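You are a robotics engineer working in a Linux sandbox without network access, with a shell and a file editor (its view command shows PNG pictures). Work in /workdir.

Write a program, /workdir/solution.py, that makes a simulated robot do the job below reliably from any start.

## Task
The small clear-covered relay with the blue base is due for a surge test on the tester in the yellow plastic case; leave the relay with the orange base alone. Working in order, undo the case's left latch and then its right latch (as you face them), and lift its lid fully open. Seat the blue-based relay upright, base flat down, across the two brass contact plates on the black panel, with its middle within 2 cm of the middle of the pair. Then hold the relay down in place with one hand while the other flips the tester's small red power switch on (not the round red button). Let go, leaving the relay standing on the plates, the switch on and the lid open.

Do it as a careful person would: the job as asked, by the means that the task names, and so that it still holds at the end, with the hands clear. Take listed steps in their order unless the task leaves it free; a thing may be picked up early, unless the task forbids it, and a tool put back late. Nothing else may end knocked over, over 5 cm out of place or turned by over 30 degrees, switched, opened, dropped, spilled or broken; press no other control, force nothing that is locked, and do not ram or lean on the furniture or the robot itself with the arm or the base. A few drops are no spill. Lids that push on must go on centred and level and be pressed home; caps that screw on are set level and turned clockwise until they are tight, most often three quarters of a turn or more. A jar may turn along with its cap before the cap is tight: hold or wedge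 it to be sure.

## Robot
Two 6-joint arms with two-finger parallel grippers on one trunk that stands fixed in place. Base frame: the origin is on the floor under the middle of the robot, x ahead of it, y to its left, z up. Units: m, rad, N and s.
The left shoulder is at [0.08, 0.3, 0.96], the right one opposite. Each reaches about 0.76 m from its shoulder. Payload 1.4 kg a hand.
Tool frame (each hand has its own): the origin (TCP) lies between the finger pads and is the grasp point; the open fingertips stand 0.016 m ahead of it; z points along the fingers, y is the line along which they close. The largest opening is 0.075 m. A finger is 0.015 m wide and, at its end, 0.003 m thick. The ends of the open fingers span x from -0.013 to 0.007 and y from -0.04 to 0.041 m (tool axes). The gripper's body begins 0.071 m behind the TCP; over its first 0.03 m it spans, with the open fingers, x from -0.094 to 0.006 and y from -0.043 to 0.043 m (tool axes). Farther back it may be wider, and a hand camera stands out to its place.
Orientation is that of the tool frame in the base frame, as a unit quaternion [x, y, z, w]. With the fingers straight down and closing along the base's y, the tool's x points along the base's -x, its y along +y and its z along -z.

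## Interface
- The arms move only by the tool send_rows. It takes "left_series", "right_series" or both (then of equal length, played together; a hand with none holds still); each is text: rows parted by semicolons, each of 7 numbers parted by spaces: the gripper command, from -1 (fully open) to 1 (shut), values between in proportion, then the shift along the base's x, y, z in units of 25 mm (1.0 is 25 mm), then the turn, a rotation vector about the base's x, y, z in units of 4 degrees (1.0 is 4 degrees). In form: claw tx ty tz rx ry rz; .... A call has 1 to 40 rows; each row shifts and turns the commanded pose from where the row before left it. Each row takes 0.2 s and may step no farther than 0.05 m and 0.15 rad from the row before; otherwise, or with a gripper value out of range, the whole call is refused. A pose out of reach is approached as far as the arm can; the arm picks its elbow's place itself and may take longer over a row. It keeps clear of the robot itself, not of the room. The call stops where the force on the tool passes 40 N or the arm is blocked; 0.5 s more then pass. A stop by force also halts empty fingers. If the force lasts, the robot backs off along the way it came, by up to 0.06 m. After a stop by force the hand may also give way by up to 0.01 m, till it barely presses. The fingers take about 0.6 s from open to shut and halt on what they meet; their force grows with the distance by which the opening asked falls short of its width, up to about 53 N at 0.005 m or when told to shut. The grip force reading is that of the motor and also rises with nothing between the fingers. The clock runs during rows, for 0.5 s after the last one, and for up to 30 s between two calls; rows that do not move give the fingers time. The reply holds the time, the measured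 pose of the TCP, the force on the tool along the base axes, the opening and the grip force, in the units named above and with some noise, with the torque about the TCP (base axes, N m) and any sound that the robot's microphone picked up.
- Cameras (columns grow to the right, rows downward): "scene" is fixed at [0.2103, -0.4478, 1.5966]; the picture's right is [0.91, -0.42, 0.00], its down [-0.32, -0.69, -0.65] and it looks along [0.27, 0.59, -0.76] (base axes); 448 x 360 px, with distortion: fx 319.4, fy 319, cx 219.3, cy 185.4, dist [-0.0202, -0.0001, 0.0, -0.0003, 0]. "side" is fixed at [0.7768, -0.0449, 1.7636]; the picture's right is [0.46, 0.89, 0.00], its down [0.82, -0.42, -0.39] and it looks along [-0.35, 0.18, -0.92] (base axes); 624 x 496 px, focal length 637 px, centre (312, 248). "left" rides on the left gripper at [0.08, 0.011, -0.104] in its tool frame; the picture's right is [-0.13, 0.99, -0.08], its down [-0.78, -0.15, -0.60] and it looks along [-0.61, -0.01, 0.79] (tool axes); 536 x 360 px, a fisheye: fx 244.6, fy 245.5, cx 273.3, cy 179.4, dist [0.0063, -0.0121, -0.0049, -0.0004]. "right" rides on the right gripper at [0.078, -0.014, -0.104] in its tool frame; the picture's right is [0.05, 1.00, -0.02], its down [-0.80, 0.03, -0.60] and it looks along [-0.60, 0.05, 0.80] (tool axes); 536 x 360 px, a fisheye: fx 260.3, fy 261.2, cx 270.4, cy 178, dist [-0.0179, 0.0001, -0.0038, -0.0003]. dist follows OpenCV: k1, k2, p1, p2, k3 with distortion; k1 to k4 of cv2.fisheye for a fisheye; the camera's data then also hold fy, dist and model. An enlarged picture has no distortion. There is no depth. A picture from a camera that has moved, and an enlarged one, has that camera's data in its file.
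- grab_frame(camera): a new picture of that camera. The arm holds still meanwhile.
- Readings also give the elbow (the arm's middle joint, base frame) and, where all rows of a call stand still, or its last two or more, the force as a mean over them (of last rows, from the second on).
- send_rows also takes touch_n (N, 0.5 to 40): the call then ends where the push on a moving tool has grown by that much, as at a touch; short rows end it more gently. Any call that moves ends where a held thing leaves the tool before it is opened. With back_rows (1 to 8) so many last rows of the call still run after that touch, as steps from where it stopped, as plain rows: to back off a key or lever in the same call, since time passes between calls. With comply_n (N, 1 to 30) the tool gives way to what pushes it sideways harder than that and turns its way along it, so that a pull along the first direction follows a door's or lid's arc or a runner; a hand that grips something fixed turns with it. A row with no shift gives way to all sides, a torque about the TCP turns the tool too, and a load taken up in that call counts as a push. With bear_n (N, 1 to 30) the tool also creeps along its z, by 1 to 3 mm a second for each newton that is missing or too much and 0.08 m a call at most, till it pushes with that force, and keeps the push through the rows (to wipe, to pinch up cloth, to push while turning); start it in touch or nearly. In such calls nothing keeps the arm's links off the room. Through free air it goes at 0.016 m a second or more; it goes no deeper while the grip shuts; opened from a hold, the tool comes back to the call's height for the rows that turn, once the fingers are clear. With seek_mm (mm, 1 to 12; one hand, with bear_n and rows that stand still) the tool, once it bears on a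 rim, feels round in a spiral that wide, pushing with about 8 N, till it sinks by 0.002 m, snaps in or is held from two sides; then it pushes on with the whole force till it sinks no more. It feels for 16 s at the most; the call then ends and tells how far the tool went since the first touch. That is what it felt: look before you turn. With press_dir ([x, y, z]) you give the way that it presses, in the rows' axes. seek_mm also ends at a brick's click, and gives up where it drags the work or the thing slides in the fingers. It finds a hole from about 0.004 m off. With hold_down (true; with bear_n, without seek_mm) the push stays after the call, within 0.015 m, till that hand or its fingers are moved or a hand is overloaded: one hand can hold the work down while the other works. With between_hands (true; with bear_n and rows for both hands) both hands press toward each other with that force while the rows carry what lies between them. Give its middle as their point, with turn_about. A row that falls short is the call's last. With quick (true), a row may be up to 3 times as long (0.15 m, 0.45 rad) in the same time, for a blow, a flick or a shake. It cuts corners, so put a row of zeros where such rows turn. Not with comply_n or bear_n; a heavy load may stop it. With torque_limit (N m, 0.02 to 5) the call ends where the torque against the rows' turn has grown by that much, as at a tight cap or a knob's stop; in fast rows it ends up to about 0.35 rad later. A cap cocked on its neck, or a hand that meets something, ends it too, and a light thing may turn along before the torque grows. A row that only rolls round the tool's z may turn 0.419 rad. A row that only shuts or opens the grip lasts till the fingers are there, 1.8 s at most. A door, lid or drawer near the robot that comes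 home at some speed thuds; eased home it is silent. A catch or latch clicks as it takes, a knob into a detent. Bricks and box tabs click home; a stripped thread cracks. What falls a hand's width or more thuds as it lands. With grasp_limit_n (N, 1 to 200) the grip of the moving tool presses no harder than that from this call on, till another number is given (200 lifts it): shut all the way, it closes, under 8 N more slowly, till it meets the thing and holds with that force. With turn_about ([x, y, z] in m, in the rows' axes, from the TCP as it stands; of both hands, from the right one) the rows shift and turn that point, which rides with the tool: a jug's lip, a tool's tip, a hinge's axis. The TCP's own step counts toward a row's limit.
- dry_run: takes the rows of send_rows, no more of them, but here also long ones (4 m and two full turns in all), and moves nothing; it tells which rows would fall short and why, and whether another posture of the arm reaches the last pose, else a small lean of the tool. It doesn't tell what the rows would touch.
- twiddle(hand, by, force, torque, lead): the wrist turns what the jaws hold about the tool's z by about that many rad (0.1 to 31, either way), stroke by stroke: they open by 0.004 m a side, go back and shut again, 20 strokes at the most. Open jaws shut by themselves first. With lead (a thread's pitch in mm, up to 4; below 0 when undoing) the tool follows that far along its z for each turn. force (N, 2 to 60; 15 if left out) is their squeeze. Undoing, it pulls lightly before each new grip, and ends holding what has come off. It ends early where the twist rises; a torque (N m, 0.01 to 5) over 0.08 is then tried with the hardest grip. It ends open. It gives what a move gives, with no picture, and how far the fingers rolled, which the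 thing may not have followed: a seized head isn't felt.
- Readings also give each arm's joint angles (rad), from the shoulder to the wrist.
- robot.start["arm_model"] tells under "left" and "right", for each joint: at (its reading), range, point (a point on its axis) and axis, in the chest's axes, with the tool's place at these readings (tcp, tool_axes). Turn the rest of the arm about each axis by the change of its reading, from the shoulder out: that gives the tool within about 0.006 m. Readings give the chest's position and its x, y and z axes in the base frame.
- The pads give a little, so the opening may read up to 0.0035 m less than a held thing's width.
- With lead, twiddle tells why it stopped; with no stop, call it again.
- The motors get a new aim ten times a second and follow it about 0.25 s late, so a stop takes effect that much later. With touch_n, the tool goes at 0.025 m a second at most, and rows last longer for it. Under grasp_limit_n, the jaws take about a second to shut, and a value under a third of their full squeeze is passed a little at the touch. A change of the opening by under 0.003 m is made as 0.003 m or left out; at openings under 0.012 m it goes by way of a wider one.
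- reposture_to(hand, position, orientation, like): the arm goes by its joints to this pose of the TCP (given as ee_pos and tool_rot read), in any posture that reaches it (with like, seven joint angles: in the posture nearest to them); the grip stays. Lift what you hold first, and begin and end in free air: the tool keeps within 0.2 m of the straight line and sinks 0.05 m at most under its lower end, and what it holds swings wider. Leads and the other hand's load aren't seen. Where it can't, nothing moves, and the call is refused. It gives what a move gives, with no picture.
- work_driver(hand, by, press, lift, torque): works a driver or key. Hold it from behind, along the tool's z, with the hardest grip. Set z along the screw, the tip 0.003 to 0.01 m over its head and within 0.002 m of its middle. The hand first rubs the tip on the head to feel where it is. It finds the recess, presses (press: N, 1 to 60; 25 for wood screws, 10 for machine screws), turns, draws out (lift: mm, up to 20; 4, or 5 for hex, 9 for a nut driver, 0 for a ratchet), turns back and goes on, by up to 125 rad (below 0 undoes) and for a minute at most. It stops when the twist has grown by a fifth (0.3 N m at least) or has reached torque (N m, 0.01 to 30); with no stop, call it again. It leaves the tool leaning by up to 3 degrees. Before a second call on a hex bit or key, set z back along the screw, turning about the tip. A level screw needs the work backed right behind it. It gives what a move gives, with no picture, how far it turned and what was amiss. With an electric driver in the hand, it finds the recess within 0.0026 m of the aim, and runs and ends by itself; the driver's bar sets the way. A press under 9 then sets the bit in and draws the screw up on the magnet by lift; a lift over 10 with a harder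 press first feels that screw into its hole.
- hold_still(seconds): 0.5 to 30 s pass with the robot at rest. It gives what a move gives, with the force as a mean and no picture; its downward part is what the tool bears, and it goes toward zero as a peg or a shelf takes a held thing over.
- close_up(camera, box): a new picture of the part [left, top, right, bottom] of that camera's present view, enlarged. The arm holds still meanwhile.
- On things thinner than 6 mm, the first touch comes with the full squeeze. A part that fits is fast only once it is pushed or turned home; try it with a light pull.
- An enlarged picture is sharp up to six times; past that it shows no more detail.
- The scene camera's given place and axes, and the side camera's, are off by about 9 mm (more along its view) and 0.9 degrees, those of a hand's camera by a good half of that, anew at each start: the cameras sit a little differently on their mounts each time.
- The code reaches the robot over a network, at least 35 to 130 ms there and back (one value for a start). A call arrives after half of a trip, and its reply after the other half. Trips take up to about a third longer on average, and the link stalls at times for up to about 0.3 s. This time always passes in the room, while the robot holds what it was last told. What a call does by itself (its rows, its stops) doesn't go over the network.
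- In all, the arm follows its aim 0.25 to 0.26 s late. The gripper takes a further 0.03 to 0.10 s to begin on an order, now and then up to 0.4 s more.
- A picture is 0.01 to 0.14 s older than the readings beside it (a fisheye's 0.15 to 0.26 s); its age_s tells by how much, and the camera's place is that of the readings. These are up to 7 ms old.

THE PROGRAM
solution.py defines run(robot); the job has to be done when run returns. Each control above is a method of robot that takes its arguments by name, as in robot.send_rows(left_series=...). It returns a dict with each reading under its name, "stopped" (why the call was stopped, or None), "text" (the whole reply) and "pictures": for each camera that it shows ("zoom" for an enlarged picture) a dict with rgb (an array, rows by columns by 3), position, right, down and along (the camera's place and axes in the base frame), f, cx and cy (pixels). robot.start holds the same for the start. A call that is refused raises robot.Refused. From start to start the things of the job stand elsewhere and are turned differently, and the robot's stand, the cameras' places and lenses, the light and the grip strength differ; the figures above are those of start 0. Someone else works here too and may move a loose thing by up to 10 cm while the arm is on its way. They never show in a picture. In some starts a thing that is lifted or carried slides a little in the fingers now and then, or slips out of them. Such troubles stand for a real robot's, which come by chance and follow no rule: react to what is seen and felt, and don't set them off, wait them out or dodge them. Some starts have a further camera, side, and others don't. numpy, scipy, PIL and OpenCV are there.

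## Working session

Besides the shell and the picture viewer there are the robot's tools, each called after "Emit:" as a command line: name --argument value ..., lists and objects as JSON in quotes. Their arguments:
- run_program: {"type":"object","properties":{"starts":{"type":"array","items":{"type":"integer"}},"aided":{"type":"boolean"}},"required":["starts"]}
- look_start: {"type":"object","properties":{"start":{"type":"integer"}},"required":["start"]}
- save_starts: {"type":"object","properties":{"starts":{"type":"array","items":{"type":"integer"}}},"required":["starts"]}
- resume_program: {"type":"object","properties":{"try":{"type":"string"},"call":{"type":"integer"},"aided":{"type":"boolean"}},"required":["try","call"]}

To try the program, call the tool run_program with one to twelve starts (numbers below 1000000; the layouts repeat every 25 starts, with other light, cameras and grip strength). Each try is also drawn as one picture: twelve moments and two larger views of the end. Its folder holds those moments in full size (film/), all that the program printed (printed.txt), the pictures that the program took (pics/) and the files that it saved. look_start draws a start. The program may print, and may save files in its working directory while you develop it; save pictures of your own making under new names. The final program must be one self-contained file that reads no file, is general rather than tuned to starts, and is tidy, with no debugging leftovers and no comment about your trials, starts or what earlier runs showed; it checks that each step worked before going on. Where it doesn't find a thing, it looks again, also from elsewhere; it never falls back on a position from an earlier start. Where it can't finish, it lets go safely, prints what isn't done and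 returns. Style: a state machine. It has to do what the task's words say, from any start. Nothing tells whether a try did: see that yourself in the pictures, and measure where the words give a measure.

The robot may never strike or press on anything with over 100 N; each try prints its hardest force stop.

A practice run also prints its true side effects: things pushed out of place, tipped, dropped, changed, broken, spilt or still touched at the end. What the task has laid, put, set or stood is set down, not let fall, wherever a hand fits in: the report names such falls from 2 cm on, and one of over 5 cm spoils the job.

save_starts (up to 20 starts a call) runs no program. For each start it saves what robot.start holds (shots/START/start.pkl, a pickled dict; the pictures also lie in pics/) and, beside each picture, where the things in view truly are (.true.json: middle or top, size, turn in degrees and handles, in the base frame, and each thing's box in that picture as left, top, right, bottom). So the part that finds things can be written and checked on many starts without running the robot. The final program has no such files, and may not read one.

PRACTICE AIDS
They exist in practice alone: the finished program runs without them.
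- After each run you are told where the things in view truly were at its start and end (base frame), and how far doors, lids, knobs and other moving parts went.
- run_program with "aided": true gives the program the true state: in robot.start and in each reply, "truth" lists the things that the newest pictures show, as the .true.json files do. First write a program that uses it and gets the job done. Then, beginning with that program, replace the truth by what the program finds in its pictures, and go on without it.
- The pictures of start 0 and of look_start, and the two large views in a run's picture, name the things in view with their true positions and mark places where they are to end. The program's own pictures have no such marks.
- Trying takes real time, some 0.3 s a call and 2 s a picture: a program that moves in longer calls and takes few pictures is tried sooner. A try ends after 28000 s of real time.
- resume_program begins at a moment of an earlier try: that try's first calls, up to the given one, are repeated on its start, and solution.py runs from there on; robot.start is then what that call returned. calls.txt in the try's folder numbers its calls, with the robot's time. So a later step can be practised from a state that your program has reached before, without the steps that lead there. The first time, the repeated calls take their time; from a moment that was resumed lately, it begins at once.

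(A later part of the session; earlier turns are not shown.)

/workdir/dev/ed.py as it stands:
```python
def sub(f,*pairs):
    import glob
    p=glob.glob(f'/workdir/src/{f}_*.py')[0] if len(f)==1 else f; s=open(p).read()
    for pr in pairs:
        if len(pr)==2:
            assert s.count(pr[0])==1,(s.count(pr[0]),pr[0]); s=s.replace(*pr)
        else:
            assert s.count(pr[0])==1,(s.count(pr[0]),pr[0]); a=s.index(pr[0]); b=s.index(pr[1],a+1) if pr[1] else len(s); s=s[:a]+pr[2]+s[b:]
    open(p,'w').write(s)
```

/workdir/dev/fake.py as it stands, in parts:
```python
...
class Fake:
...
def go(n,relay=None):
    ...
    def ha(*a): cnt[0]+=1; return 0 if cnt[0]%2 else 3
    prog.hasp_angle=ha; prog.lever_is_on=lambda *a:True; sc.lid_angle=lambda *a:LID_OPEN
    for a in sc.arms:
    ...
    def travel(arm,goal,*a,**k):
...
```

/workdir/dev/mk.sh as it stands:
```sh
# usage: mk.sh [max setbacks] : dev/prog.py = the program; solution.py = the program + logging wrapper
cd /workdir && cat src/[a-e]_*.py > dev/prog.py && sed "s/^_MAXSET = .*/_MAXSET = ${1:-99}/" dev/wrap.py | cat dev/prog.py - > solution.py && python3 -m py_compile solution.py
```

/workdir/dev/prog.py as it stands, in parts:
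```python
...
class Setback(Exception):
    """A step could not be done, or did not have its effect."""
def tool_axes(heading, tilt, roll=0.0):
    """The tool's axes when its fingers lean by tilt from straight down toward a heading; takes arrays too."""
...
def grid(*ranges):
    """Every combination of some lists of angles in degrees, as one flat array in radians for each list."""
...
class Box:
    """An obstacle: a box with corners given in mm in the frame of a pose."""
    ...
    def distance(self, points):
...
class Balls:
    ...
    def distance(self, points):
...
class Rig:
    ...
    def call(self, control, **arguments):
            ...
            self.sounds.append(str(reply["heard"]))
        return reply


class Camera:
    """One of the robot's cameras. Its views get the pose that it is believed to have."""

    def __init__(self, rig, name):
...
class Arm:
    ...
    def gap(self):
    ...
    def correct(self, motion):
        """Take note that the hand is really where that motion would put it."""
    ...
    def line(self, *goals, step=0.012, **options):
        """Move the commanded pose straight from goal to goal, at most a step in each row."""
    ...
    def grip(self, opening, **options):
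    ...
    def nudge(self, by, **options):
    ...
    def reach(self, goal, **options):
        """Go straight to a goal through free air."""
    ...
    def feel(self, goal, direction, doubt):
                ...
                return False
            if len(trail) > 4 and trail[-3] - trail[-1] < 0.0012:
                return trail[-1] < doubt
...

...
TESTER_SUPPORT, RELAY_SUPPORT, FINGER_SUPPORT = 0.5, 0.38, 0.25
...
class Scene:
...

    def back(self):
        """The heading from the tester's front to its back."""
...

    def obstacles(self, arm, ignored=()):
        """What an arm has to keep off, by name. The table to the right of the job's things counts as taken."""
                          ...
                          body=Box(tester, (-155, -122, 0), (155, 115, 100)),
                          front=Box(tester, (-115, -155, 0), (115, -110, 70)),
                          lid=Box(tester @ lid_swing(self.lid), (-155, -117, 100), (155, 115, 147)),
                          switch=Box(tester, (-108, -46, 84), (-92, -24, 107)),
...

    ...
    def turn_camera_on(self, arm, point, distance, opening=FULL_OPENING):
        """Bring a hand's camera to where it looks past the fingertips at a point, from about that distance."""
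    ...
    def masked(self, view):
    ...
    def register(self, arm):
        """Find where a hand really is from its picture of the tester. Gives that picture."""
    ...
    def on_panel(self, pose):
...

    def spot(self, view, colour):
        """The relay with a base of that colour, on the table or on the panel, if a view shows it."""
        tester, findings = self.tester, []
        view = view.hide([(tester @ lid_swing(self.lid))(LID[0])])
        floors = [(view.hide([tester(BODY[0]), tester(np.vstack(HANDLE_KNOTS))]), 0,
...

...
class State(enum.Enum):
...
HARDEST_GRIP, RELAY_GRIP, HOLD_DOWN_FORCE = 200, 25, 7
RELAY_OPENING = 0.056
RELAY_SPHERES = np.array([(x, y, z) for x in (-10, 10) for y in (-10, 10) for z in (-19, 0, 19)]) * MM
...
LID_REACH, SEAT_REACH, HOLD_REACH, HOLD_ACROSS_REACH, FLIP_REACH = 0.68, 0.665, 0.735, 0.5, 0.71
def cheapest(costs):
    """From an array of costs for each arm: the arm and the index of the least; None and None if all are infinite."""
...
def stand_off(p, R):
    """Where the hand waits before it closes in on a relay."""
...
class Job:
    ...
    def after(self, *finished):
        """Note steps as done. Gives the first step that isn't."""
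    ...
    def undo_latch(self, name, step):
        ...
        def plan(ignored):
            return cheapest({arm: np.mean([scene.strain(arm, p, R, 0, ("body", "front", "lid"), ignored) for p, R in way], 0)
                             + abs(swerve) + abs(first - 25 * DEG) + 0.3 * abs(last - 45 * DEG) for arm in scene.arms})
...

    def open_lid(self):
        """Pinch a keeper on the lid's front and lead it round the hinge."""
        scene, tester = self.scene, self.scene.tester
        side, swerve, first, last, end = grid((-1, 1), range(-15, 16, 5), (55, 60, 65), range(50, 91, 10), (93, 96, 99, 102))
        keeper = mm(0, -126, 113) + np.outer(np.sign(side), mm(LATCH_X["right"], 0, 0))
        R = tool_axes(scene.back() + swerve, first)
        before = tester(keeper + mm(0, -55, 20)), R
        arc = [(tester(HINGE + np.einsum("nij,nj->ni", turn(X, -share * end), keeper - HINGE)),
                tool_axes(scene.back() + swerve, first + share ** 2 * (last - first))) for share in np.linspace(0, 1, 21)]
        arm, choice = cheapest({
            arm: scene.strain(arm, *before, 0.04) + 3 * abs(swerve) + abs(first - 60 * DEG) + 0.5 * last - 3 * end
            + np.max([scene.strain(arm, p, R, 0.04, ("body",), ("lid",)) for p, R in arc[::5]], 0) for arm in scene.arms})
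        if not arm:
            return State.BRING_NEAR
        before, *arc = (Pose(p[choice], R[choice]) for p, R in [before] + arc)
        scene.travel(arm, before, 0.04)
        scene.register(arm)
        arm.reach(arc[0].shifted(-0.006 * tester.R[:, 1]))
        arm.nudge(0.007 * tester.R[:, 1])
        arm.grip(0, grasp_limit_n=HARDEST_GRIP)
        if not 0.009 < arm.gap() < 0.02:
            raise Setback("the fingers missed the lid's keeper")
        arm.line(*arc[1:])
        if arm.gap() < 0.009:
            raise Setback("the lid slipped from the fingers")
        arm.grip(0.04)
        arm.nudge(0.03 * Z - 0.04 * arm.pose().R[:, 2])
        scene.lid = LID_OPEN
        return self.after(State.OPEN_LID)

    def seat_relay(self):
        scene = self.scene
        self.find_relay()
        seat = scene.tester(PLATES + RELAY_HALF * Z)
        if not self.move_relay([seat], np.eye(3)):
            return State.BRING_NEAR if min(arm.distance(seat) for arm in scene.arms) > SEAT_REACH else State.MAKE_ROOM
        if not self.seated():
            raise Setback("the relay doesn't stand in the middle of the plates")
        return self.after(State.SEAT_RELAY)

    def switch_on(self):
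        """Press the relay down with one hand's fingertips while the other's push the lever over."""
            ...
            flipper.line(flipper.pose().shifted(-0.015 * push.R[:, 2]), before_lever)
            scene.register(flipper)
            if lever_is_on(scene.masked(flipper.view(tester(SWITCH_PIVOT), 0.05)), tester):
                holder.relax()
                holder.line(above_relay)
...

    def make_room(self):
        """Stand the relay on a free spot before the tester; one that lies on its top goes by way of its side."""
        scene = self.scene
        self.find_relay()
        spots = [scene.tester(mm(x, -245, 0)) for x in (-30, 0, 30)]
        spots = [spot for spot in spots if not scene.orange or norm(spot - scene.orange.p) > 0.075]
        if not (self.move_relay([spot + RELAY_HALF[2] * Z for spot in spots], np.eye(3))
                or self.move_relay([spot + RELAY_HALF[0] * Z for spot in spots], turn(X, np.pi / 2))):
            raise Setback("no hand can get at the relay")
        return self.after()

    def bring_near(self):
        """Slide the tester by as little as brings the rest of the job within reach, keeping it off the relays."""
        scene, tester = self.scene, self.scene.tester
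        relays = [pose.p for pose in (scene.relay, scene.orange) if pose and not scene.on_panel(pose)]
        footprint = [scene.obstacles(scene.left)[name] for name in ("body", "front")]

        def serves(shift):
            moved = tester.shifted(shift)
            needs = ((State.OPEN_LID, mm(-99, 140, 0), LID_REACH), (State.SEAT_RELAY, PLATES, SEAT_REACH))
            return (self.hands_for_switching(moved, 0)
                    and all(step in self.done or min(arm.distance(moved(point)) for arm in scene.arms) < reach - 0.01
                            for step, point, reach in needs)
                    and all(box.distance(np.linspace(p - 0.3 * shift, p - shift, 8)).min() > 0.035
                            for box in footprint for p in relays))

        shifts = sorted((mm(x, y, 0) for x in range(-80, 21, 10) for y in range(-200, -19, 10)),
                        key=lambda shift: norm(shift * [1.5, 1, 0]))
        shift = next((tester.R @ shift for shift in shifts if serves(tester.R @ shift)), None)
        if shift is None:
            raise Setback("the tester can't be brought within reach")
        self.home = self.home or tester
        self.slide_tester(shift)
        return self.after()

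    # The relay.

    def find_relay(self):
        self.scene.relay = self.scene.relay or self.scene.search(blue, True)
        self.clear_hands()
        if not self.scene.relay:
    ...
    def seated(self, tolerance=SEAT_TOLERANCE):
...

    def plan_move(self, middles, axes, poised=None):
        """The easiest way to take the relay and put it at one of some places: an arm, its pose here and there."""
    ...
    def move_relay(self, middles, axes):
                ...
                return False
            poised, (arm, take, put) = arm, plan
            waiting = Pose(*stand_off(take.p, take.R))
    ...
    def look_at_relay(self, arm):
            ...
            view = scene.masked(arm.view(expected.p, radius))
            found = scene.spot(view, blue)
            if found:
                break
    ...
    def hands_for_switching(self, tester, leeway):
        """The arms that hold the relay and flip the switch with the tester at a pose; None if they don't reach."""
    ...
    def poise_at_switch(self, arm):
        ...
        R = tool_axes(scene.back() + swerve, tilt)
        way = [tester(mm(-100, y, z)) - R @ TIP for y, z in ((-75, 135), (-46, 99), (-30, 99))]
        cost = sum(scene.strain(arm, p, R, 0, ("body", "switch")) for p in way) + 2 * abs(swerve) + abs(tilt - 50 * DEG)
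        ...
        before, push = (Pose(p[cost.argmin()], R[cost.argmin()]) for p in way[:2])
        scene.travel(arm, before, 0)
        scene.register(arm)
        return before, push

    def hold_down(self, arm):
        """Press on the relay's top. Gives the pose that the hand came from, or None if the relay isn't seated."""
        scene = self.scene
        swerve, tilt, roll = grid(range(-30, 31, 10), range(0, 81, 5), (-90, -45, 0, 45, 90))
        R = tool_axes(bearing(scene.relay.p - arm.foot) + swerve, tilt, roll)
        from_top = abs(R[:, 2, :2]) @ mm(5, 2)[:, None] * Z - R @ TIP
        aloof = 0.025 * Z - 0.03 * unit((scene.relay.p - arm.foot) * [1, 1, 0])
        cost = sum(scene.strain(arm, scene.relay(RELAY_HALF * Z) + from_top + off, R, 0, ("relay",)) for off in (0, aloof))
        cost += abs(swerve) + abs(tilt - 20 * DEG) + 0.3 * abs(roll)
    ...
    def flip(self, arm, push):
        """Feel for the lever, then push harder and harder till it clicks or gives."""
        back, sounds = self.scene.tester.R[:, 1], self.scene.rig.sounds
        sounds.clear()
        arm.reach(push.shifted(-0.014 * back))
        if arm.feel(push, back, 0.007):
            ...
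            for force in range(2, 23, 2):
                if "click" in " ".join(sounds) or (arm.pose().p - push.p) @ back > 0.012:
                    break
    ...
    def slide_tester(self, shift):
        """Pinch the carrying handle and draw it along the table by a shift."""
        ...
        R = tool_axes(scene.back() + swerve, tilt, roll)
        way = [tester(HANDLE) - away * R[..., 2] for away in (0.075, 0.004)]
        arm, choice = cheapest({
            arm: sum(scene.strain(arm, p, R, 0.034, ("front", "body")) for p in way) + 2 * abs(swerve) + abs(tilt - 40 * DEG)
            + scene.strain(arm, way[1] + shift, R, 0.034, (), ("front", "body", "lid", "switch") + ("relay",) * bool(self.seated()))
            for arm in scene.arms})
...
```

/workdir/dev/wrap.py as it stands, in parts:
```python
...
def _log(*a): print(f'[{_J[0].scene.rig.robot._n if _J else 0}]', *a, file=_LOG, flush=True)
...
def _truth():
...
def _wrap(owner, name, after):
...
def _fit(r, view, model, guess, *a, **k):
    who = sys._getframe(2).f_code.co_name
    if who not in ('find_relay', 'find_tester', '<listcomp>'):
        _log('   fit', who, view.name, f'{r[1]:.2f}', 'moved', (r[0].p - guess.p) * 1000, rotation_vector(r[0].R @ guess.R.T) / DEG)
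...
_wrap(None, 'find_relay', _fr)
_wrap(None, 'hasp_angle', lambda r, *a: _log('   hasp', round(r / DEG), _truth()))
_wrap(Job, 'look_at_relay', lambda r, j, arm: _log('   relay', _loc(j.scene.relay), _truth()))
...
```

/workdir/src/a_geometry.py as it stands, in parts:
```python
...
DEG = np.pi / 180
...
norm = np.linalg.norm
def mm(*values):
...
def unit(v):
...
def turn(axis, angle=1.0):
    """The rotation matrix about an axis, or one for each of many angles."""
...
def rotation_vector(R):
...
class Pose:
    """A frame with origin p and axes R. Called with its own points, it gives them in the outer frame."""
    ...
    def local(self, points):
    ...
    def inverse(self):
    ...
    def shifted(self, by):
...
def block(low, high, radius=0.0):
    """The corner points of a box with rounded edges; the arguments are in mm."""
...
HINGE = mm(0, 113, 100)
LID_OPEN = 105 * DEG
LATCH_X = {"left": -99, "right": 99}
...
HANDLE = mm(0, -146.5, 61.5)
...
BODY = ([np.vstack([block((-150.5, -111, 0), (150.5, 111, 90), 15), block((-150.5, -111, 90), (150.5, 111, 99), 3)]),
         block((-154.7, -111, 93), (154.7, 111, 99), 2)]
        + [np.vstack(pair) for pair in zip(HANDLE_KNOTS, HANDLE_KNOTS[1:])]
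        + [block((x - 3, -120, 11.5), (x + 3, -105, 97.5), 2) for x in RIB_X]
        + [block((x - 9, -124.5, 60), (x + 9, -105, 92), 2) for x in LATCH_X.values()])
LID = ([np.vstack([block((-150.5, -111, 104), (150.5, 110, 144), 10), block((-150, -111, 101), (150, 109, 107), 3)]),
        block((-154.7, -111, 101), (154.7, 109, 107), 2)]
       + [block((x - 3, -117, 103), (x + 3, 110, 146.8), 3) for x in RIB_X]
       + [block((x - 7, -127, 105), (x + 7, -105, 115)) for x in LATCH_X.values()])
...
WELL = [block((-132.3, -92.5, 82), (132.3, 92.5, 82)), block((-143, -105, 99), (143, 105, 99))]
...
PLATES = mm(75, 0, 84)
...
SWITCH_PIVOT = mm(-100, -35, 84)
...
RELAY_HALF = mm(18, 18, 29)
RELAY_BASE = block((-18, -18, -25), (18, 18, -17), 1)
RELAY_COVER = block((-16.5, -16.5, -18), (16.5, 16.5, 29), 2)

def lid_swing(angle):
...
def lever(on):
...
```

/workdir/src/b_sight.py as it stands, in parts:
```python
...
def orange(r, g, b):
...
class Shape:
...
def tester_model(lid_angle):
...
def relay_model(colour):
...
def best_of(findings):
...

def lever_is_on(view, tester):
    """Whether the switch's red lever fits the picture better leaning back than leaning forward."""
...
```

```bash
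cd /workdir/dev && python3 - <<'E'
from ed import sub
sub('a',("block((-18, -18, -25), (18, 18, -17), 1)","block((-18, -18, -26.5), (18, 18, -17), 1)"),("block((-16.5, -16.5, -18), (16.5, 16.5, 29), 2)","block((-17.5, -17.5, -18), (17.5, 17.5, 29), 2)"))
sub('b',('def lever_is_on',None,'''def lid_angle(view, tester):
    """How far the lid stands open."""
    def support(angle):
        return fit(view, [Shape(yellow, LID)], tester @ lid_swing(angle), 0.001, 0, search=0.01)[1]

    rough = max(np.arange(0, 106, 5) * DEG, key=support)
    return max(rough + np.arange(-4, 5) * DEG, key=support) if rough else 0.0


def find_lever(view, tester):
    """Whether the switch's red lever leans back (on), and the tester's pose as the lever tells it."""
    (off, off_support), (on, on_support) = (fit(view, [Shape(red, [lever(state)])], tester, 0.0015, 0) for state in (0, 1))
    if max(off_support, on_support) < 0.25:
        return None, tester
    return (True, on) if on_support > off_support else (False, off)
'''))
sub('c',("if len(trail) > 4 and trail[-3] - trail[-1] < 0.0012:","if len(trail) > 3 and trail[-3] - trail[-1] < (0.0024 if trail[-1] < doubt else 0.0005):"))
sub('d',('''                          front=Box(tester, (-115, -155, 0), (115, -110, 70)),
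''','''                          handle=Box(tester, (-58, -155, 50), (58, -110, 70)),
                          hasps=Box(tester, (-113, -135, 15), (113, -110, 70)),
'''))
sub('e',('("body", "front", "lid"), ignored','("body", "hasps", "lid"), ignored'),
('    def open_lid(self):','    def switch_on','''    def open_lid(self):
        """Pinch a keeper on the lid's front and lead it round the hinge, till the lid's own weight takes it home."""
        scene, tester = self.scene, self.scene.tester
        side, swerve, first, last, end = grid((-1, 1), range(-15, 16, 5), (55, 60, 65), range(50, 91, 10),
                                              (105,) if scene.lid else (93, 96, 99, 102))
        keeper = mm(0, -126, 113) + np.outer(np.sign(side), mm(LATCH_X["right"], 0, 0))
        arc = [(tester(HINGE + np.einsum("nij,nj->ni", turn(X, -angle), keeper - HINGE)),
                tool_axes(scene.back() + swerve, first + (angle / end) ** 2 * (last - first)))
               for angle in np.linspace(scene.lid, end, 21)]
        before = arc[0][0] + tester.R @ mm(0, -55, 20), arc[0][1]
        arm, choice = cheapest({
            arm: scene.strain(arm, *before, 0.04) + 3 * abs(swerve) + abs(first - 60 * DEG) + 0.5 * last - 3 * end
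            + np.max([scene.strain(arm, p, R, 0.04, ("body",), ("lid",)) for p, R in arc[::5]], 0) for arm in scene.arms})
        if not arm:
            return State.BRING_NEAR
        before, *arc = (Pose(p[choice], R[choice]) for p, R in [before] + arc)
        scene.travel(arm, before, 0.04)
        scene.register(arm)
        arm.reach(arc[0].shifted(-0.006 * tester.R[:, 1]))
        arm.nudge(0.007 * tester.R[:, 1])
        arm.grip(0, grasp_limit_n=HARDEST_GRIP)
        if not 0.009 < arm.gap() < 0.02:
            raise Setback("the fingers missed the lid's keeper")
        arm.line(*arc[1:])
        arm.grip(0.04)
        arm.nudge(0.03 * Z - 0.04 * arm.pose().R[:, 2])
        scene.turn_camera_on(arm, tester(mm(0, 50, 140)), 0.36)
        scene.measure_lid(arm)
        return self.after(State.OPEN_LID) if scene.lid == LID_OPEN else State.OPEN_LID

    def seat_relay(self):
        """Stand the relay on the plates. If no hand can do so at one go, first put it where that is easier."""
        scene = self.scene
        self.find_relay()
        if not self.move_relay(seat=True):
            return State.BRING_NEAR
        return self.after(State.SEAT_RELAY) if self.seated() else State.SEAT_RELAY

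'''),
('''            scene.register(flipper)
            if lever_is_on(scene.masked(flipper.view(tester(SWITCH_PIVOT), 0.05)), tester):
''','''            if self.look_at_lever(flipper):
'''),
('    def make_room(self):','    # The relay.','''    def make_room(self):
        """Stand the relay on a free spot farther from the tester."""
        self.find_relay()
        if not self.move_relay(seat=False):
            raise Setback("no hand can get at the relay")
        return self.after()

    def bring_near(self):
        """Slide the tester by as little as brings the rest of the job within reach, keeping it off the relays."""
        scene, tester = self.scene, self.scene.tester
        footprint = [scene.obstacles(scene.left)[name] for name in ("body", "handle", "hasps")]
        needs = [(point, reach - 0.01) for step, point, reach in self.reaches() if step not in self.done]

        def serves(shift):
            moved = tester.shifted(shift)
            return self.hands_for_switching(moved, 0) and all(scene.nearest(moved(point)) < reach for point, reach in needs)

        def clears(shift, relay):
            if not relay or scene.on_panel(relay):
                return True
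            swept = relay(RELAY_SPHERES) - np.linspace(0.3 * shift, shift, 8)[:, None]
            return min(box.distance(swept).min() for box in footprint) > 0.022

        shifts = sorted((mm(x, y, 0) for x in range(-80, 21, 10) for y in range(-240, -19, 10)),
                        key=lambda shift: norm(shift * [1.5, 1, 0]))
        shifts = [shift for shift in shifts @ tester.R.T if serves(shift) and clears(shift, scene.orange)]
        if not shifts:
            raise Setback("the tester can't be brought within reach")
        shifts = [shift for shift in shifts if clears(shift, scene.relay)]
        if not shifts:
            return State.MAKE_ROOM
        self.home = self.home or tester
        self.slide_tester(shifts[0])
        return self.after()

    def reaches(self):
        """For the steps that one arm does alone: a point of the tester, and how near to a shoulder it has to be."""
        scene = self.scene
        places = [PLATES] + ([scene.tester.local(scene.relay.p)] if scene.on_panel(scene.relay) else [])
        return [(State.OPEN_LID, mm(-99, 140, 0), LID_REACH)] + [(State.SEAT_RELAY, place, SEAT_REACH) for place in places]

'''),
('    def plan_move(','            poised, (arm, take, put)','''    def relay_goals(self, seat):
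        """Where the relay may be put, the most wanted first: lists of middles, each list with the relay's axes."""
        scene, relay = self.scene, self.scene.relay
        if seat:
            yield [scene.tester(PLATES + RELAY_HALF * Z)], np.eye(3)
            if any(scene.nearest(scene.tester(point)) > reach for _, point, reach in self.reaches()[1:]):
                return
        spots = [scene.tester(mm(x, -243, 0)) for x in (110, 80, 40, 0)]
        spots = [spot for spot in spots if not scene.orange or norm(spot - scene.orange.p) > 0.075]
        yield [spot + RELAY_HALF[2] * Z for spot in spots], np.eye(3)
        if relay.R[2, 2] < 0.9:
            yield [spot + RELAY_HALF[0] * Z for spot in spots], turn(X, np.pi / 2)

    def plan_move(self, seat, poised):
        """The easiest way to take the relay and put it at a goal: an arm and its pose here and there, or None."""
        scene = self.scene
        held_R = tool_axes(*grid((0, 90, 180, 270), range(0, 181, 5), (0, 180)))
        held_p = mm(0, 0, 12) - 0.004 * held_R[..., 2]
        p, R = scene.relay(held_p), scene.relay.R @ held_R

        def strain(arm, p, R):
            return (scene.strain(arm, p, R, RELAY_OPENING, ("body",), ("relay",))
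                    + scene.strain(arm, *stand_off(p, R), RELAY_OPENING, (), ("relay",)))

        takes = {}
        for arm in scene.arms:
            end_on = abs(unit(scene.relay.local(stand_off(p, R)[0] + R @ arm.mount.p))[:, 2]) > 0.9
            change = np.minimum(norm(rotation_vector(R @ arm.pose().R.T), axis=1) / 0.2, 1) if arm is poised else 2
            takes[arm] = strain(arm, p, R) + 0.7 * end_on + 0.5 * change
        for middles, axes in self.relay_goals(seat):
            goal_R = np.tile(turn(Z, scene.back() + np.arange(0, 360, 10) * DEG) @ axes, (len(middles), 1, 1))
            goal_p, plans = np.repeat(middles, 36, 0), []
            for arm, costs in takes.items():
                for i in np.flatnonzero(np.isfinite(costs)):
                    there_p, there_R = goal_p + goal_R @ held_p[i], goal_R @ held_R[i]
                    base_away = goal_R[:, :, 2] @ unit((arm.foot - goal_p[0]) * [1, 1, 0])
                    cost = costs[i] + strain(arm, there_p, there_R) + 2 * base_away + np.linspace(0, 0.3, len(goal_p))
                    j = cost.argmin()
                    plans.append(((arm, Pose(p[i], R[i]), Pose(there_p[j], there_R[j])), -cost[j]))
            plan, merit = best_of(plans)
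            if np.isfinite(merit):
                return plan
        return None

    def move_relay(self, seat):
        """Take the relay, set it down at a goal and look at it there. False if no arm can do that."""
        scene, arm = self.scene, None
        for _ in range(5):
            plan = self.plan_move(seat, arm)
            if not plan:
                return False
'''),
('''            found = scene.spot(view, blue)
''','''            found = scene.spot(view, blue, expected)
'''),
('''        scene.travel(arm, before, 0)
        scene.register(arm)
        return before, push
''','''        scene.travel(arm, before, 0)
        self.look_at_lever(arm)
        return before, push

    def look_at_lever(self, arm):
        """Line a hand up with the lever. True if that is on, by its look or else by the click that it gave."""
        scene = self.scene
        scene.register(arm)
        on, pose = find_lever(scene.masked(arm.view(scene.tester(SWITCH_PIVOT), 0.05)), scene.tester)
        arm.correct(scene.tester @ pose.inverse())
        return scene.rig.clicked() if on is None else on
'''),
('(-46, 99), (-30, 99)','(-47, 100), (-30, 100)'),
('''        back, sounds = self.scene.tester.R[:, 1], self.scene.rig.sounds
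        sounds.clear()
''','''        back, rig = self.scene.tester.R[:, 1], self.scene.rig
        rig.sounds.clear()
'''),('"click" in " ".join(sounds) or','rig.clicked() or'),
('0.034, ("front", "body"))','0.034, ("handle", "hasps", "body"))'),
('("front", "body", "lid", "switch") + ("relay",) * bool(self.seated()))','moving)'),
('''        way = [tester(HANDLE) - away''','''        moving = ("handle", "hasps", "body", "lid", "switch") + ("relay",) * int(scene.on_panel(scene.relay))
        way = [tester(HANDLE) - away'''),
)
sub('c',('''        return reply

''','''        return reply

    def clicked(self):
        return "click" in " ".join(self.sounds)

'''))
sub('d',('''    def spot(self, view, colour):
        """The relay with a base of that colour, on the table or on the panel, if a view shows it."""
        tester, findings = self.tester, []
''','''    def measure_lid(self, arm):
        """See with a hand's camera how far the lid stands open."""
        view = self.masked(arm.view())
        models = [Shape(yellow, BODY)], [Shape(yellow, BODY, WELL)] + tester_model(LID_OPEN)[1:]
        body, _ = best_of(fit(view, model, self.tester, 0.02, 0.05, arm.pose().p, search=0.1, starts=4) for model in models)
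        angle = lid_angle(view, body)
        self.lid = LID_OPEN if angle > LID_OPEN - 3.5 * DEG else angle

    def spot(self, view, colour, expected=None):
        """The relay with a base of that colour, on the table or on the panel, if a view shows it."""
        tester, findings = self.tester, []
        if expected:
            pose, support = fit(view, relay_model(colour), expected, 0.008, 0.15 * Z, search=0.08, starts=4)
            if support > 1.4 * RELAY_SUPPORT:
                return pose
'''),('''    def back(self):''','''    def nearest(self, point):
        """How far a point is from the nearer shoulder."""
        return min(arm.distance(point) for arm in self.arms)

    def back(self):'''))
sub('wrap.py',("_wrap(None, 'hasp_angle'","_wrap(None, 'lid_angle', lambda r, *a: _log('   lid', round(r / DEG), _truth()))\n_wrap(None, 'hasp_angle'"),("'find_tester', '<listcomp>'","'find_tester', 'support'"))
sub('fake.py',("prog.lever_is_on=lambda *a:True; sc.lid_angle=lambda *a:LID_OPEN","j.look_at_lever=lambda a:True; sc.measure_lid=lambda a:setattr(sc,'lid',LID_OPEN)"))
E
sh mk.sh 0; python3 fake.py 2>&1 | uniq | cut -c1-260 | sed 's/undo:[^ ]* //g'
```

```text
0 open:L0/60 move:L-90/50 move:L-40/50 [  0 -20] slid:L0/40 pois:L5/50 hold:R12/70 2s 86
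1 open:L-15/55 [  0 -50] slid:R0/40 move:R-70/50 move:R0/50 pois:L0/50 hold:R-6/55 [ 0 50] slid:R0/40 2s 99
2 open:L0/60 [-10 -50] slid:R0/35 move:R-63/50 move:R-10/50 pois:L0/50 hold:R-12/50 [10 50] slid:R0/40 2s 99
3 open:R0/55 move:R-260/40 move:R-40/40 [ -20 -110] slid:R0/25 pois:L-5/70 hold:R6/15 [ 20 110] slid:R0/25 1s 105
4 open:R0/55 move:R-166/35 move:R-60/35 [-30 -90] slid:R0/25 pois:L-15/65 hold:R8/20 [30 90] slid:R0/25 2s 103
5 open:L0/60 [-20 -30] slid:R0/40 move:L-113/50 move:L-50/50 pois:L0/50 hold:R10/65 [20 30] slid:R0/40 2s 97
6 open:L0/60 move:L-143/35 move:L-90/35 [ -70 -190] slid:L0/40 pois:R-5/65 hold:L-76/20 [ 69 188] slid:L0/25 1s 113
7 open:R0/55 move:R-33/35 move:R0/35 [ -40 -120] slid:R0/25 pois:L-10/70 hold:R3/15 [ 40 120] slid:R-10/25 2s 107
8 open:L0/60 move:L-35/45 move:L-60/45 pois:L0/50 hold:R-4/55 1s 77
9 open:L-5/60 move:R-18/45 move:R-10/45 pois:L0/50 hold:R-13/50 1s 77
10 move:R9/35 move:R-100/35 open:L-5/60 move:R-100/55 move:R-10/55 pois:L0/50 hold:R-9/55 2s 87
11 open:R0/55 move:R-99/45 move:R-70/45 [-20 -60] slid:R0/25 pois:L-20/70 hold:R-8/25 [19 57] slid:R0/25 2s 99
12 open:L0/60 move:L-47/45 move:L-60/45 pois:L0/50 hold:R9/65 1s 77
13 open:L-5/60 move:R-26/50 move:R0/50 pois:L0/50 hold:R-5/55 2s 77
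14 open:R0/55 move:R-81/45 move:R-40/45 [ -10 -110] slid:R0/35 pois:L0/70 hold:R15/20 [ 10 110] slid:R0/35 1s 105
15 open:L0/60 move:R-242/45 move:R10/45 pois:L0/50 hold:R15/45 2s 77
16 open:L0/60 move:R-18/50 move:R10/50 pois:L0/50 hold:R11/55 1s 77
17 open:L-15/60 move:R-110/45 move:R-10/45 pois:L0/50 hold:R-7/45 1s 77
18 open:L-5/60 [-30 -60] slid:R-0/40 move:L-37/50 move:L-60/50 pois:L0/50 hold:R-8/60 [30 60] slid:R-0/40 1s 101
19 open:L-5/60 [-20 -60] slid:R0/40 move:L-113/50 move:L-60/50 pois:L0/50 hold:R-1/60 [19 57] slid:R0/40 2s 99
20 open:R0/55 move:R85/35 move:R0/35 [-30 -70] slid:R0/25 pois:L-15/65 hold:R5/20 [30 70] slid:R-5/25 2s 101
21 open:R0/55 move:R-65/35 move:R-50/35 [ -60 -130] slid:R-5/25 pois:L-15/70 hold:R2/20 [ 59 127] slid:R-10/25 2s 107
22 open:L0/60 move:L-30/40 move:L-50/40 pois:L0/50 hold:R10/50 2s 77
23 open:L0/60 move:L-121/45 move:L-70/45 pois:L0/50 hold:R-3/65 1s 77
24 open:L0/60 move:L-33/50 move:L-60/50 pois:L0/50 hold:R-5/60 1s 77
```

Emit:
run_program --starts '[20,10,19,6]' --aided true

```text
start 20: the program ran to its end; ended at 77 s after 37 calls; force stops 1, the hardest at 40 N; side effects: surge lid is still touched; surge latch right is still touched; picture: runs/022_start20/film.png
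truly, at the start (base frame, m): surge counter tester left latch middle [0.488, -0.265, 0.856], turned to 0.0 degrees (shut 0.0, open 168.0); surge counter tester right latch middle [0.417, -0.45, 0.856], turned to 0.0 degrees (shut 0.0, open 168.0); surge counter tester lid middle [0.567, -0.402, 0.882], turned to -0.0 degrees (shut 0.0, open 105.0); 24 volt relay middle [0.286, -0.376, 0.779], turned 64.0 degrees; flat black case right latch middle [0.585, 0.379, 0.874], turned to 0.0 degrees (shut 0.0, open 168.0); surge counter tester middle [0.547, -0.394, 0.8], turned -111.0 degrees; 110 volt relay middle [0.3, -0.583, 0.779], turned -175.0 degrees; flat black case handle middle [0.6, 0.563, 0.791], turned to -0.0 degrees (shut 0.0, open 90.0); deep black case left handle middle [0.409, -0.676, 0.854], turned to -0.0 degrees (shut 0.0, open 90.0)
truly, at the end (base frame, m): surge counter tester left latch middle [0.484, -0.264, 0.78], turned to 168.0 degrees (shut 0.0, open 168.0); surge counter tester right latch middle [0.414, -0.449, 0.855], turned to 7.3 degrees (shut 0.0, open 168.0); surge counter tester lid middle [0.568, -0.402, 0.882], turned to -0.0 degrees (shut 0.0, open 105.0); 24 volt relay middle [0.286, -0.376, 0.779], turned 64.0 degrees; surge counter tester middle [0.548, -0.394, 0.8], turned -111.0 degrees; 110 volt relay middle [0.3, -0.583, 0.779], turned -175.0 degrees; deep black case left handle middle [0.409, -0.676, 0.854], turned to -0.0 degrees (shut 0.0, open 90.0); deep black case left latch middle [0.221, -0.731, 0.971], turned to 0.0 degrees (shut 0.0, open 168.0); flat black case right latch middle [0.585, 0.379, 0.874], turned to 0.0 degrees (shut 0.0, open 168.0)
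truly, parts that move: surge counter tester left latch turns from 0 (shut) to 168 (open) degrees: 0 at the start, 0 to 168 on the way, 168 at the end; surge counter tester right latch turns from 0 (shut) to 168 (open) degrees: 0 at the start, 0 to 8.2 on the way, 7.3 at the end; surge counter tester lid turns from 0 (shut) to 105 (open) degrees: -0 at the start, -0 to -0 on the way, -0 at the end; flat black case right latch turns from 0 (shut) to 168 (open) degrees: 0 at the start, 0 to 0 on the way, 0 at the end; flat black case handle turns from 0 (shut) to 90 (open) degrees: -0 at the start, -0 to -0 on the way, -0 at the end; deep black case left handle turns from 0 (shut) to 90 (open) degrees: -0 at the start, -0 to -0 on the way, -0 at the end; deep black case left latch turns from 0 (shut) to 168 (open) degrees: 0 at the start, 0 to 0 on the way, 0 at the end
Setback in undoing the right latch: the right arm was stopped: stopped in row 1 (right hand): the force on the tool passed its limit at 40 N (the readings are from after the stop); the commanded pose is now the measured one.
aborted
calls 38 cpu 22

start 10: the program ran to its end; ended at 347 s after 201 calls; force stops 0; side effects: none; picture: runs/022_start10/film.png
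truly, at the start (base frame, m): surge counter tester left latch middle [0.497, 0.036, 0.851], turned to 0.0 degrees (shut 0.0, open 168.0); surge counter tester right latch middle [0.596, -0.136, 0.851], turned to 0.0 degrees (shut 0.0, open 168.0); surge counter tester lid middle [0.653, 0.011, 0.877], turned to -0.0 degrees (shut 0.0, open 105.0); 24 volt relay middle [0.521, -0.151, 0.774], turned -51.0 degrees; 110 volt relay middle [0.576, -0.271, 0.774], turned -136.0 degrees; deep black case left latch middle [0.607, -0.435, 0.966], turned to 0.0 degrees (shut 0.0, open 168.0); deep black case left handle middle [0.719, -0.275, 0.849], turned to -0.0 degrees (shut 0.0, open 90.0); surge counter tester middle [0.635, 0.001, 0.795], turned -60.0 degrees
truly, at the end (base frame, m): surge counter tester left latch middle [0.498, 0.041, 0.775], turned to 168.0 degrees (shut 0.0, open 168.0); surge counter tester right latch middle [0.589, -0.135, 0.775], turned to 168.0 degrees (shut 0.0, open 168.0); surge counter tester lid middle [0.812, 0.091, 0.947], turned to 105.0 degrees (shut 0.0, open 105.0); 24 volt relay middle [0.689, -0.052, 0.858], turned 26.0 degrees; counter tester contact pad top [0.692, -0.055, 0.829], turned -63.0 degrees; surge counter tester power switch middle [0.585, 0.087, 0.84], turned to 18.0 degrees (shut -18.0, open 18.0); deep black case left latch middle [0.607, -0.435, 0.966], turned to 0.0 degrees (shut 0.0, open 168.0); surge counter tester fire button middle [0.6, 0.027, 0.832], slid to -0.0 (shut 0.0, open 0.004); 110 volt relay middle [0.576, -0.271, 0.774], turned -136.0 degrees
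truly, parts that move: surge counter tester left latch turns from 0 (shut) to 168 (open) degrees: 0 at the start, 0 to 168 on the way, 168 at the end; surge counter tester right latch turns from 0 (shut) to 168 (open) degrees: 0 at the start, 0 to 168 on the way, 168 at the end; surge counter tester lid turns from 0 (shut) to 105 (open) degrees: -0 at the start, -0 to 105 on the way, 105 at the end; deep black case left latch turns from 0 (shut) to 168 (open) degrees: 0 at the start, 0 to 0 on the way, 0 at the end; deep black case left handle turns from 0 (shut) to 90 (open) degrees: -0 at the start, -0 to -0 on the way, -0 at the end; deep black case lid turns from 0 (shut) to 100 (open) degrees: -0 at the start, -0 to -0 on the way, -0 at the end; surge counter tester power switch turns from -18 (shut) to 18 (open) degrees: -18 at the start, -18 to 18 on the way, 18 at the end; surge counter tester fire button slides from 0 (shut) to 4 (open) mm: -0 at the start, -0 to -0 on the way, -0 at the end
calls 202 cpu 82

start 19: the program ran to its end; ended at 72 s after 37 calls; force stops 0; side effects: the hand isn't clear of surge lid; picture: runs/022_start19/film.png
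truly, at the start (base frame, m): surge counter tester left latch middle [0.526, 0.135, 0.847], turned to 0.0 degrees (shut 0.0, open 168.0); surge counter tester right latch middle [0.626, -0.036, 0.847], turned to 0.0 degrees (shut 0.0, open 168.0); surge counter tester lid middle [0.682, 0.111, 0.873], turned to -0.0 degrees (shut 0.0, open 105.0); 24 volt relay middle [0.455, -0.142, 0.77], turned 7.0 degrees; 110 volt relay middle [0.613, -0.195, 0.77], turned -135.0 degrees; deep black case left latch middle [0.649, -0.358, 0.962], turned to 0.0 degrees (shut 0.0, open 168.0); surge counter tester middle [0.664, 0.1, 0.791], turned -60.0 degrees; deep black case left handle middle [0.756, -0.195, 0.845], turned to -0.0 degrees (shut 0.0, open 90.0); flat black case right latch middle [0.161, 0.631, 0.865], turned to 0.0 degrees (shut 0.0, open 168.0)
truly, at the end (base frame, m): surge counter tester left latch middle [0.522, 0.133, 0.771], turned to 168.0 degrees (shut 0.0, open 168.0); surge counter tester right latch middle [0.626, -0.036, 0.847], turned to 0.0 degrees (shut 0.0, open 168.0); surge counter tester lid middle [0.683, 0.111, 0.873], turned to -0.0 degrees (shut 0.0, open 105.0); 24 volt relay middle [0.455, -0.142, 0.77], turned 7.0 degrees; surge counter tester middle [0.664, 0.101, 0.791], turned -60.0 degrees; 110 volt relay middle [0.613, -0.195, 0.77], turned -135.0 degrees; deep black case left handle middle [0.756, -0.195, 0.845], turned to -0.0 degrees (shut 0.0, open 90.0); deep black case left latch middle [0.649, -0.358, 0.962], turned to 0.0 degrees (shut 0.0, open 168.0); deep black case middle [0.875, -0.405, 0.848], turned -61.0 degrees
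truly, parts that move: surge counter tester left latch turns from 0 (shut) to 168 (open) degrees: 0 at the start, 0 to 168 on the way, 168 at the end; surge counter tester right latch turns from 0 (shut) to 168 (open) degrees: 0 at the start, 0 to 0 on the way, 0 at the end; surge counter tester lid turns from 0 (shut) to 105 (open) degrees: -0 at the start, -0 to -0 on the way, -0 at the end; deep black case left latch turns from 0 (shut) to 168 (open) degrees: 0 at the start, 0 to 0 on the way, 0 at the end; deep black case left handle turns from 0 (shut) to 90 (open) degrees: -0 at the start, -0 to -0 on the way, -0 at the end; flat black case right latch turns from 0 (shut) to 168 (open) degrees: 0 at the start, 0 to 0 on the way, 0 at the end
Setback in undoing the right latch: the right arm was stopped: row 1 (row 1: the arm can't take that pose from this posture; short by 0.003 m and 0.0 rad).
aborted
calls 38 cpu 20

start 6: the program ran to its end; ended at 212 s after 106 calls; force stops 0; side effects: surge was pushed out of place; picture: runs/022_start6/film.png
truly, at the start (base frame, m): surge counter tester left latch middle [0.343, 0.481, 0.864], turned to 0.0 degrees (shut 0.0, open 168.0); surge counter tester right latch middle [0.541, 0.495, 0.864], turned to 0.0 degrees (shut 0.0, open 168.0); surge counter tester lid middle [0.434, 0.611, 0.89], turned to -0.0 degrees (shut 0.0, open 105.0); 24 volt relay middle [0.498, 0.283, 0.787], turned 41.0 degrees; surge counter tester middle [0.435, 0.589, 0.808], turned 4.0 degrees
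truly, at the end (base frame, m): surge counter tester left latch middle [0.292, 0.284, 0.79], turned to 157.5 degrees (shut 0.0, open 168.0); surge counter tester right latch middle [0.49, 0.28, 0.788], turned to 168.0 degrees (shut 0.0, open 168.0); surge counter tester lid middle [0.408, 0.586, 0.96], turned to 105.0 degrees (shut 0.0, open 105.0); 24 volt relay middle [0.477, 0.415, 0.871], turned 88.0 degrees; counter tester contact pad top [0.473, 0.41, 0.842], turned -3.0 degrees; surge counter tester power switch middle [0.296, 0.381, 0.853], turned to -18.0 degrees (shut -18.0, open 18.0); surge counter tester fire button middle [0.356, 0.371, 0.845], slid to -0.0 (shut 0.0, open 0.004); surge counter tester middle [0.397, 0.392, 0.808], turned -3.0 degrees; 110 volt relay middle [0.592, 0.342, 0.787], turned -86.0 degrees; deep black case left handle middle [0.686, 0.45, 0.862], turned to -0.0 degrees (shut 0.0, open 90.0); deep black case left latch middle [0.739, 0.262, 0.979], turned to 0.0 degrees (shut 0.0, open 168.0)
truly, parts that move: surge counter tester left latch turns from 0 (shut) to 168 (open) degrees: 0 at the start, 0 to 168 on the way, 157.5 at the end; surge counter tester right latch turns from 0 (shut) to 168 (open) degrees: 0 at the start, 0 to 168 on the way, 168 at the end; surge counter tester lid turns from 0 (shut) to 105 (open) degrees: -0 at the start, -0 to 105 on the way, 105 at the end; deep black case left handle turns from 0 (shut) to 90 (open) degrees: -0 at the start, -0 to -0 on the way, -0 at the end; deep black case left latch turns from 0 (shut) to 168 (open) degrees: 0 at the start, 0 to 0 on the way, 0 at the end; deep black case lid turns from 0 (shut) to 100 (open) degrees: -0 at the start, -0 to -0 on the way, -0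 at the end; surge counter tester power switch turns from -18 (shut) to 18 (open) degrees: -18 at the start, -18 to -18 on the way, -18 at the end; surge counter tester fire button slides from 0 (shut) to 4 (open) mm: -0 at the start, -0 to -0 on the way, -0 at the end
Setback in switching on while the relay is held down: the right hand doesn't see the tester where it was.
aborted
calls 107 cpu 46
```

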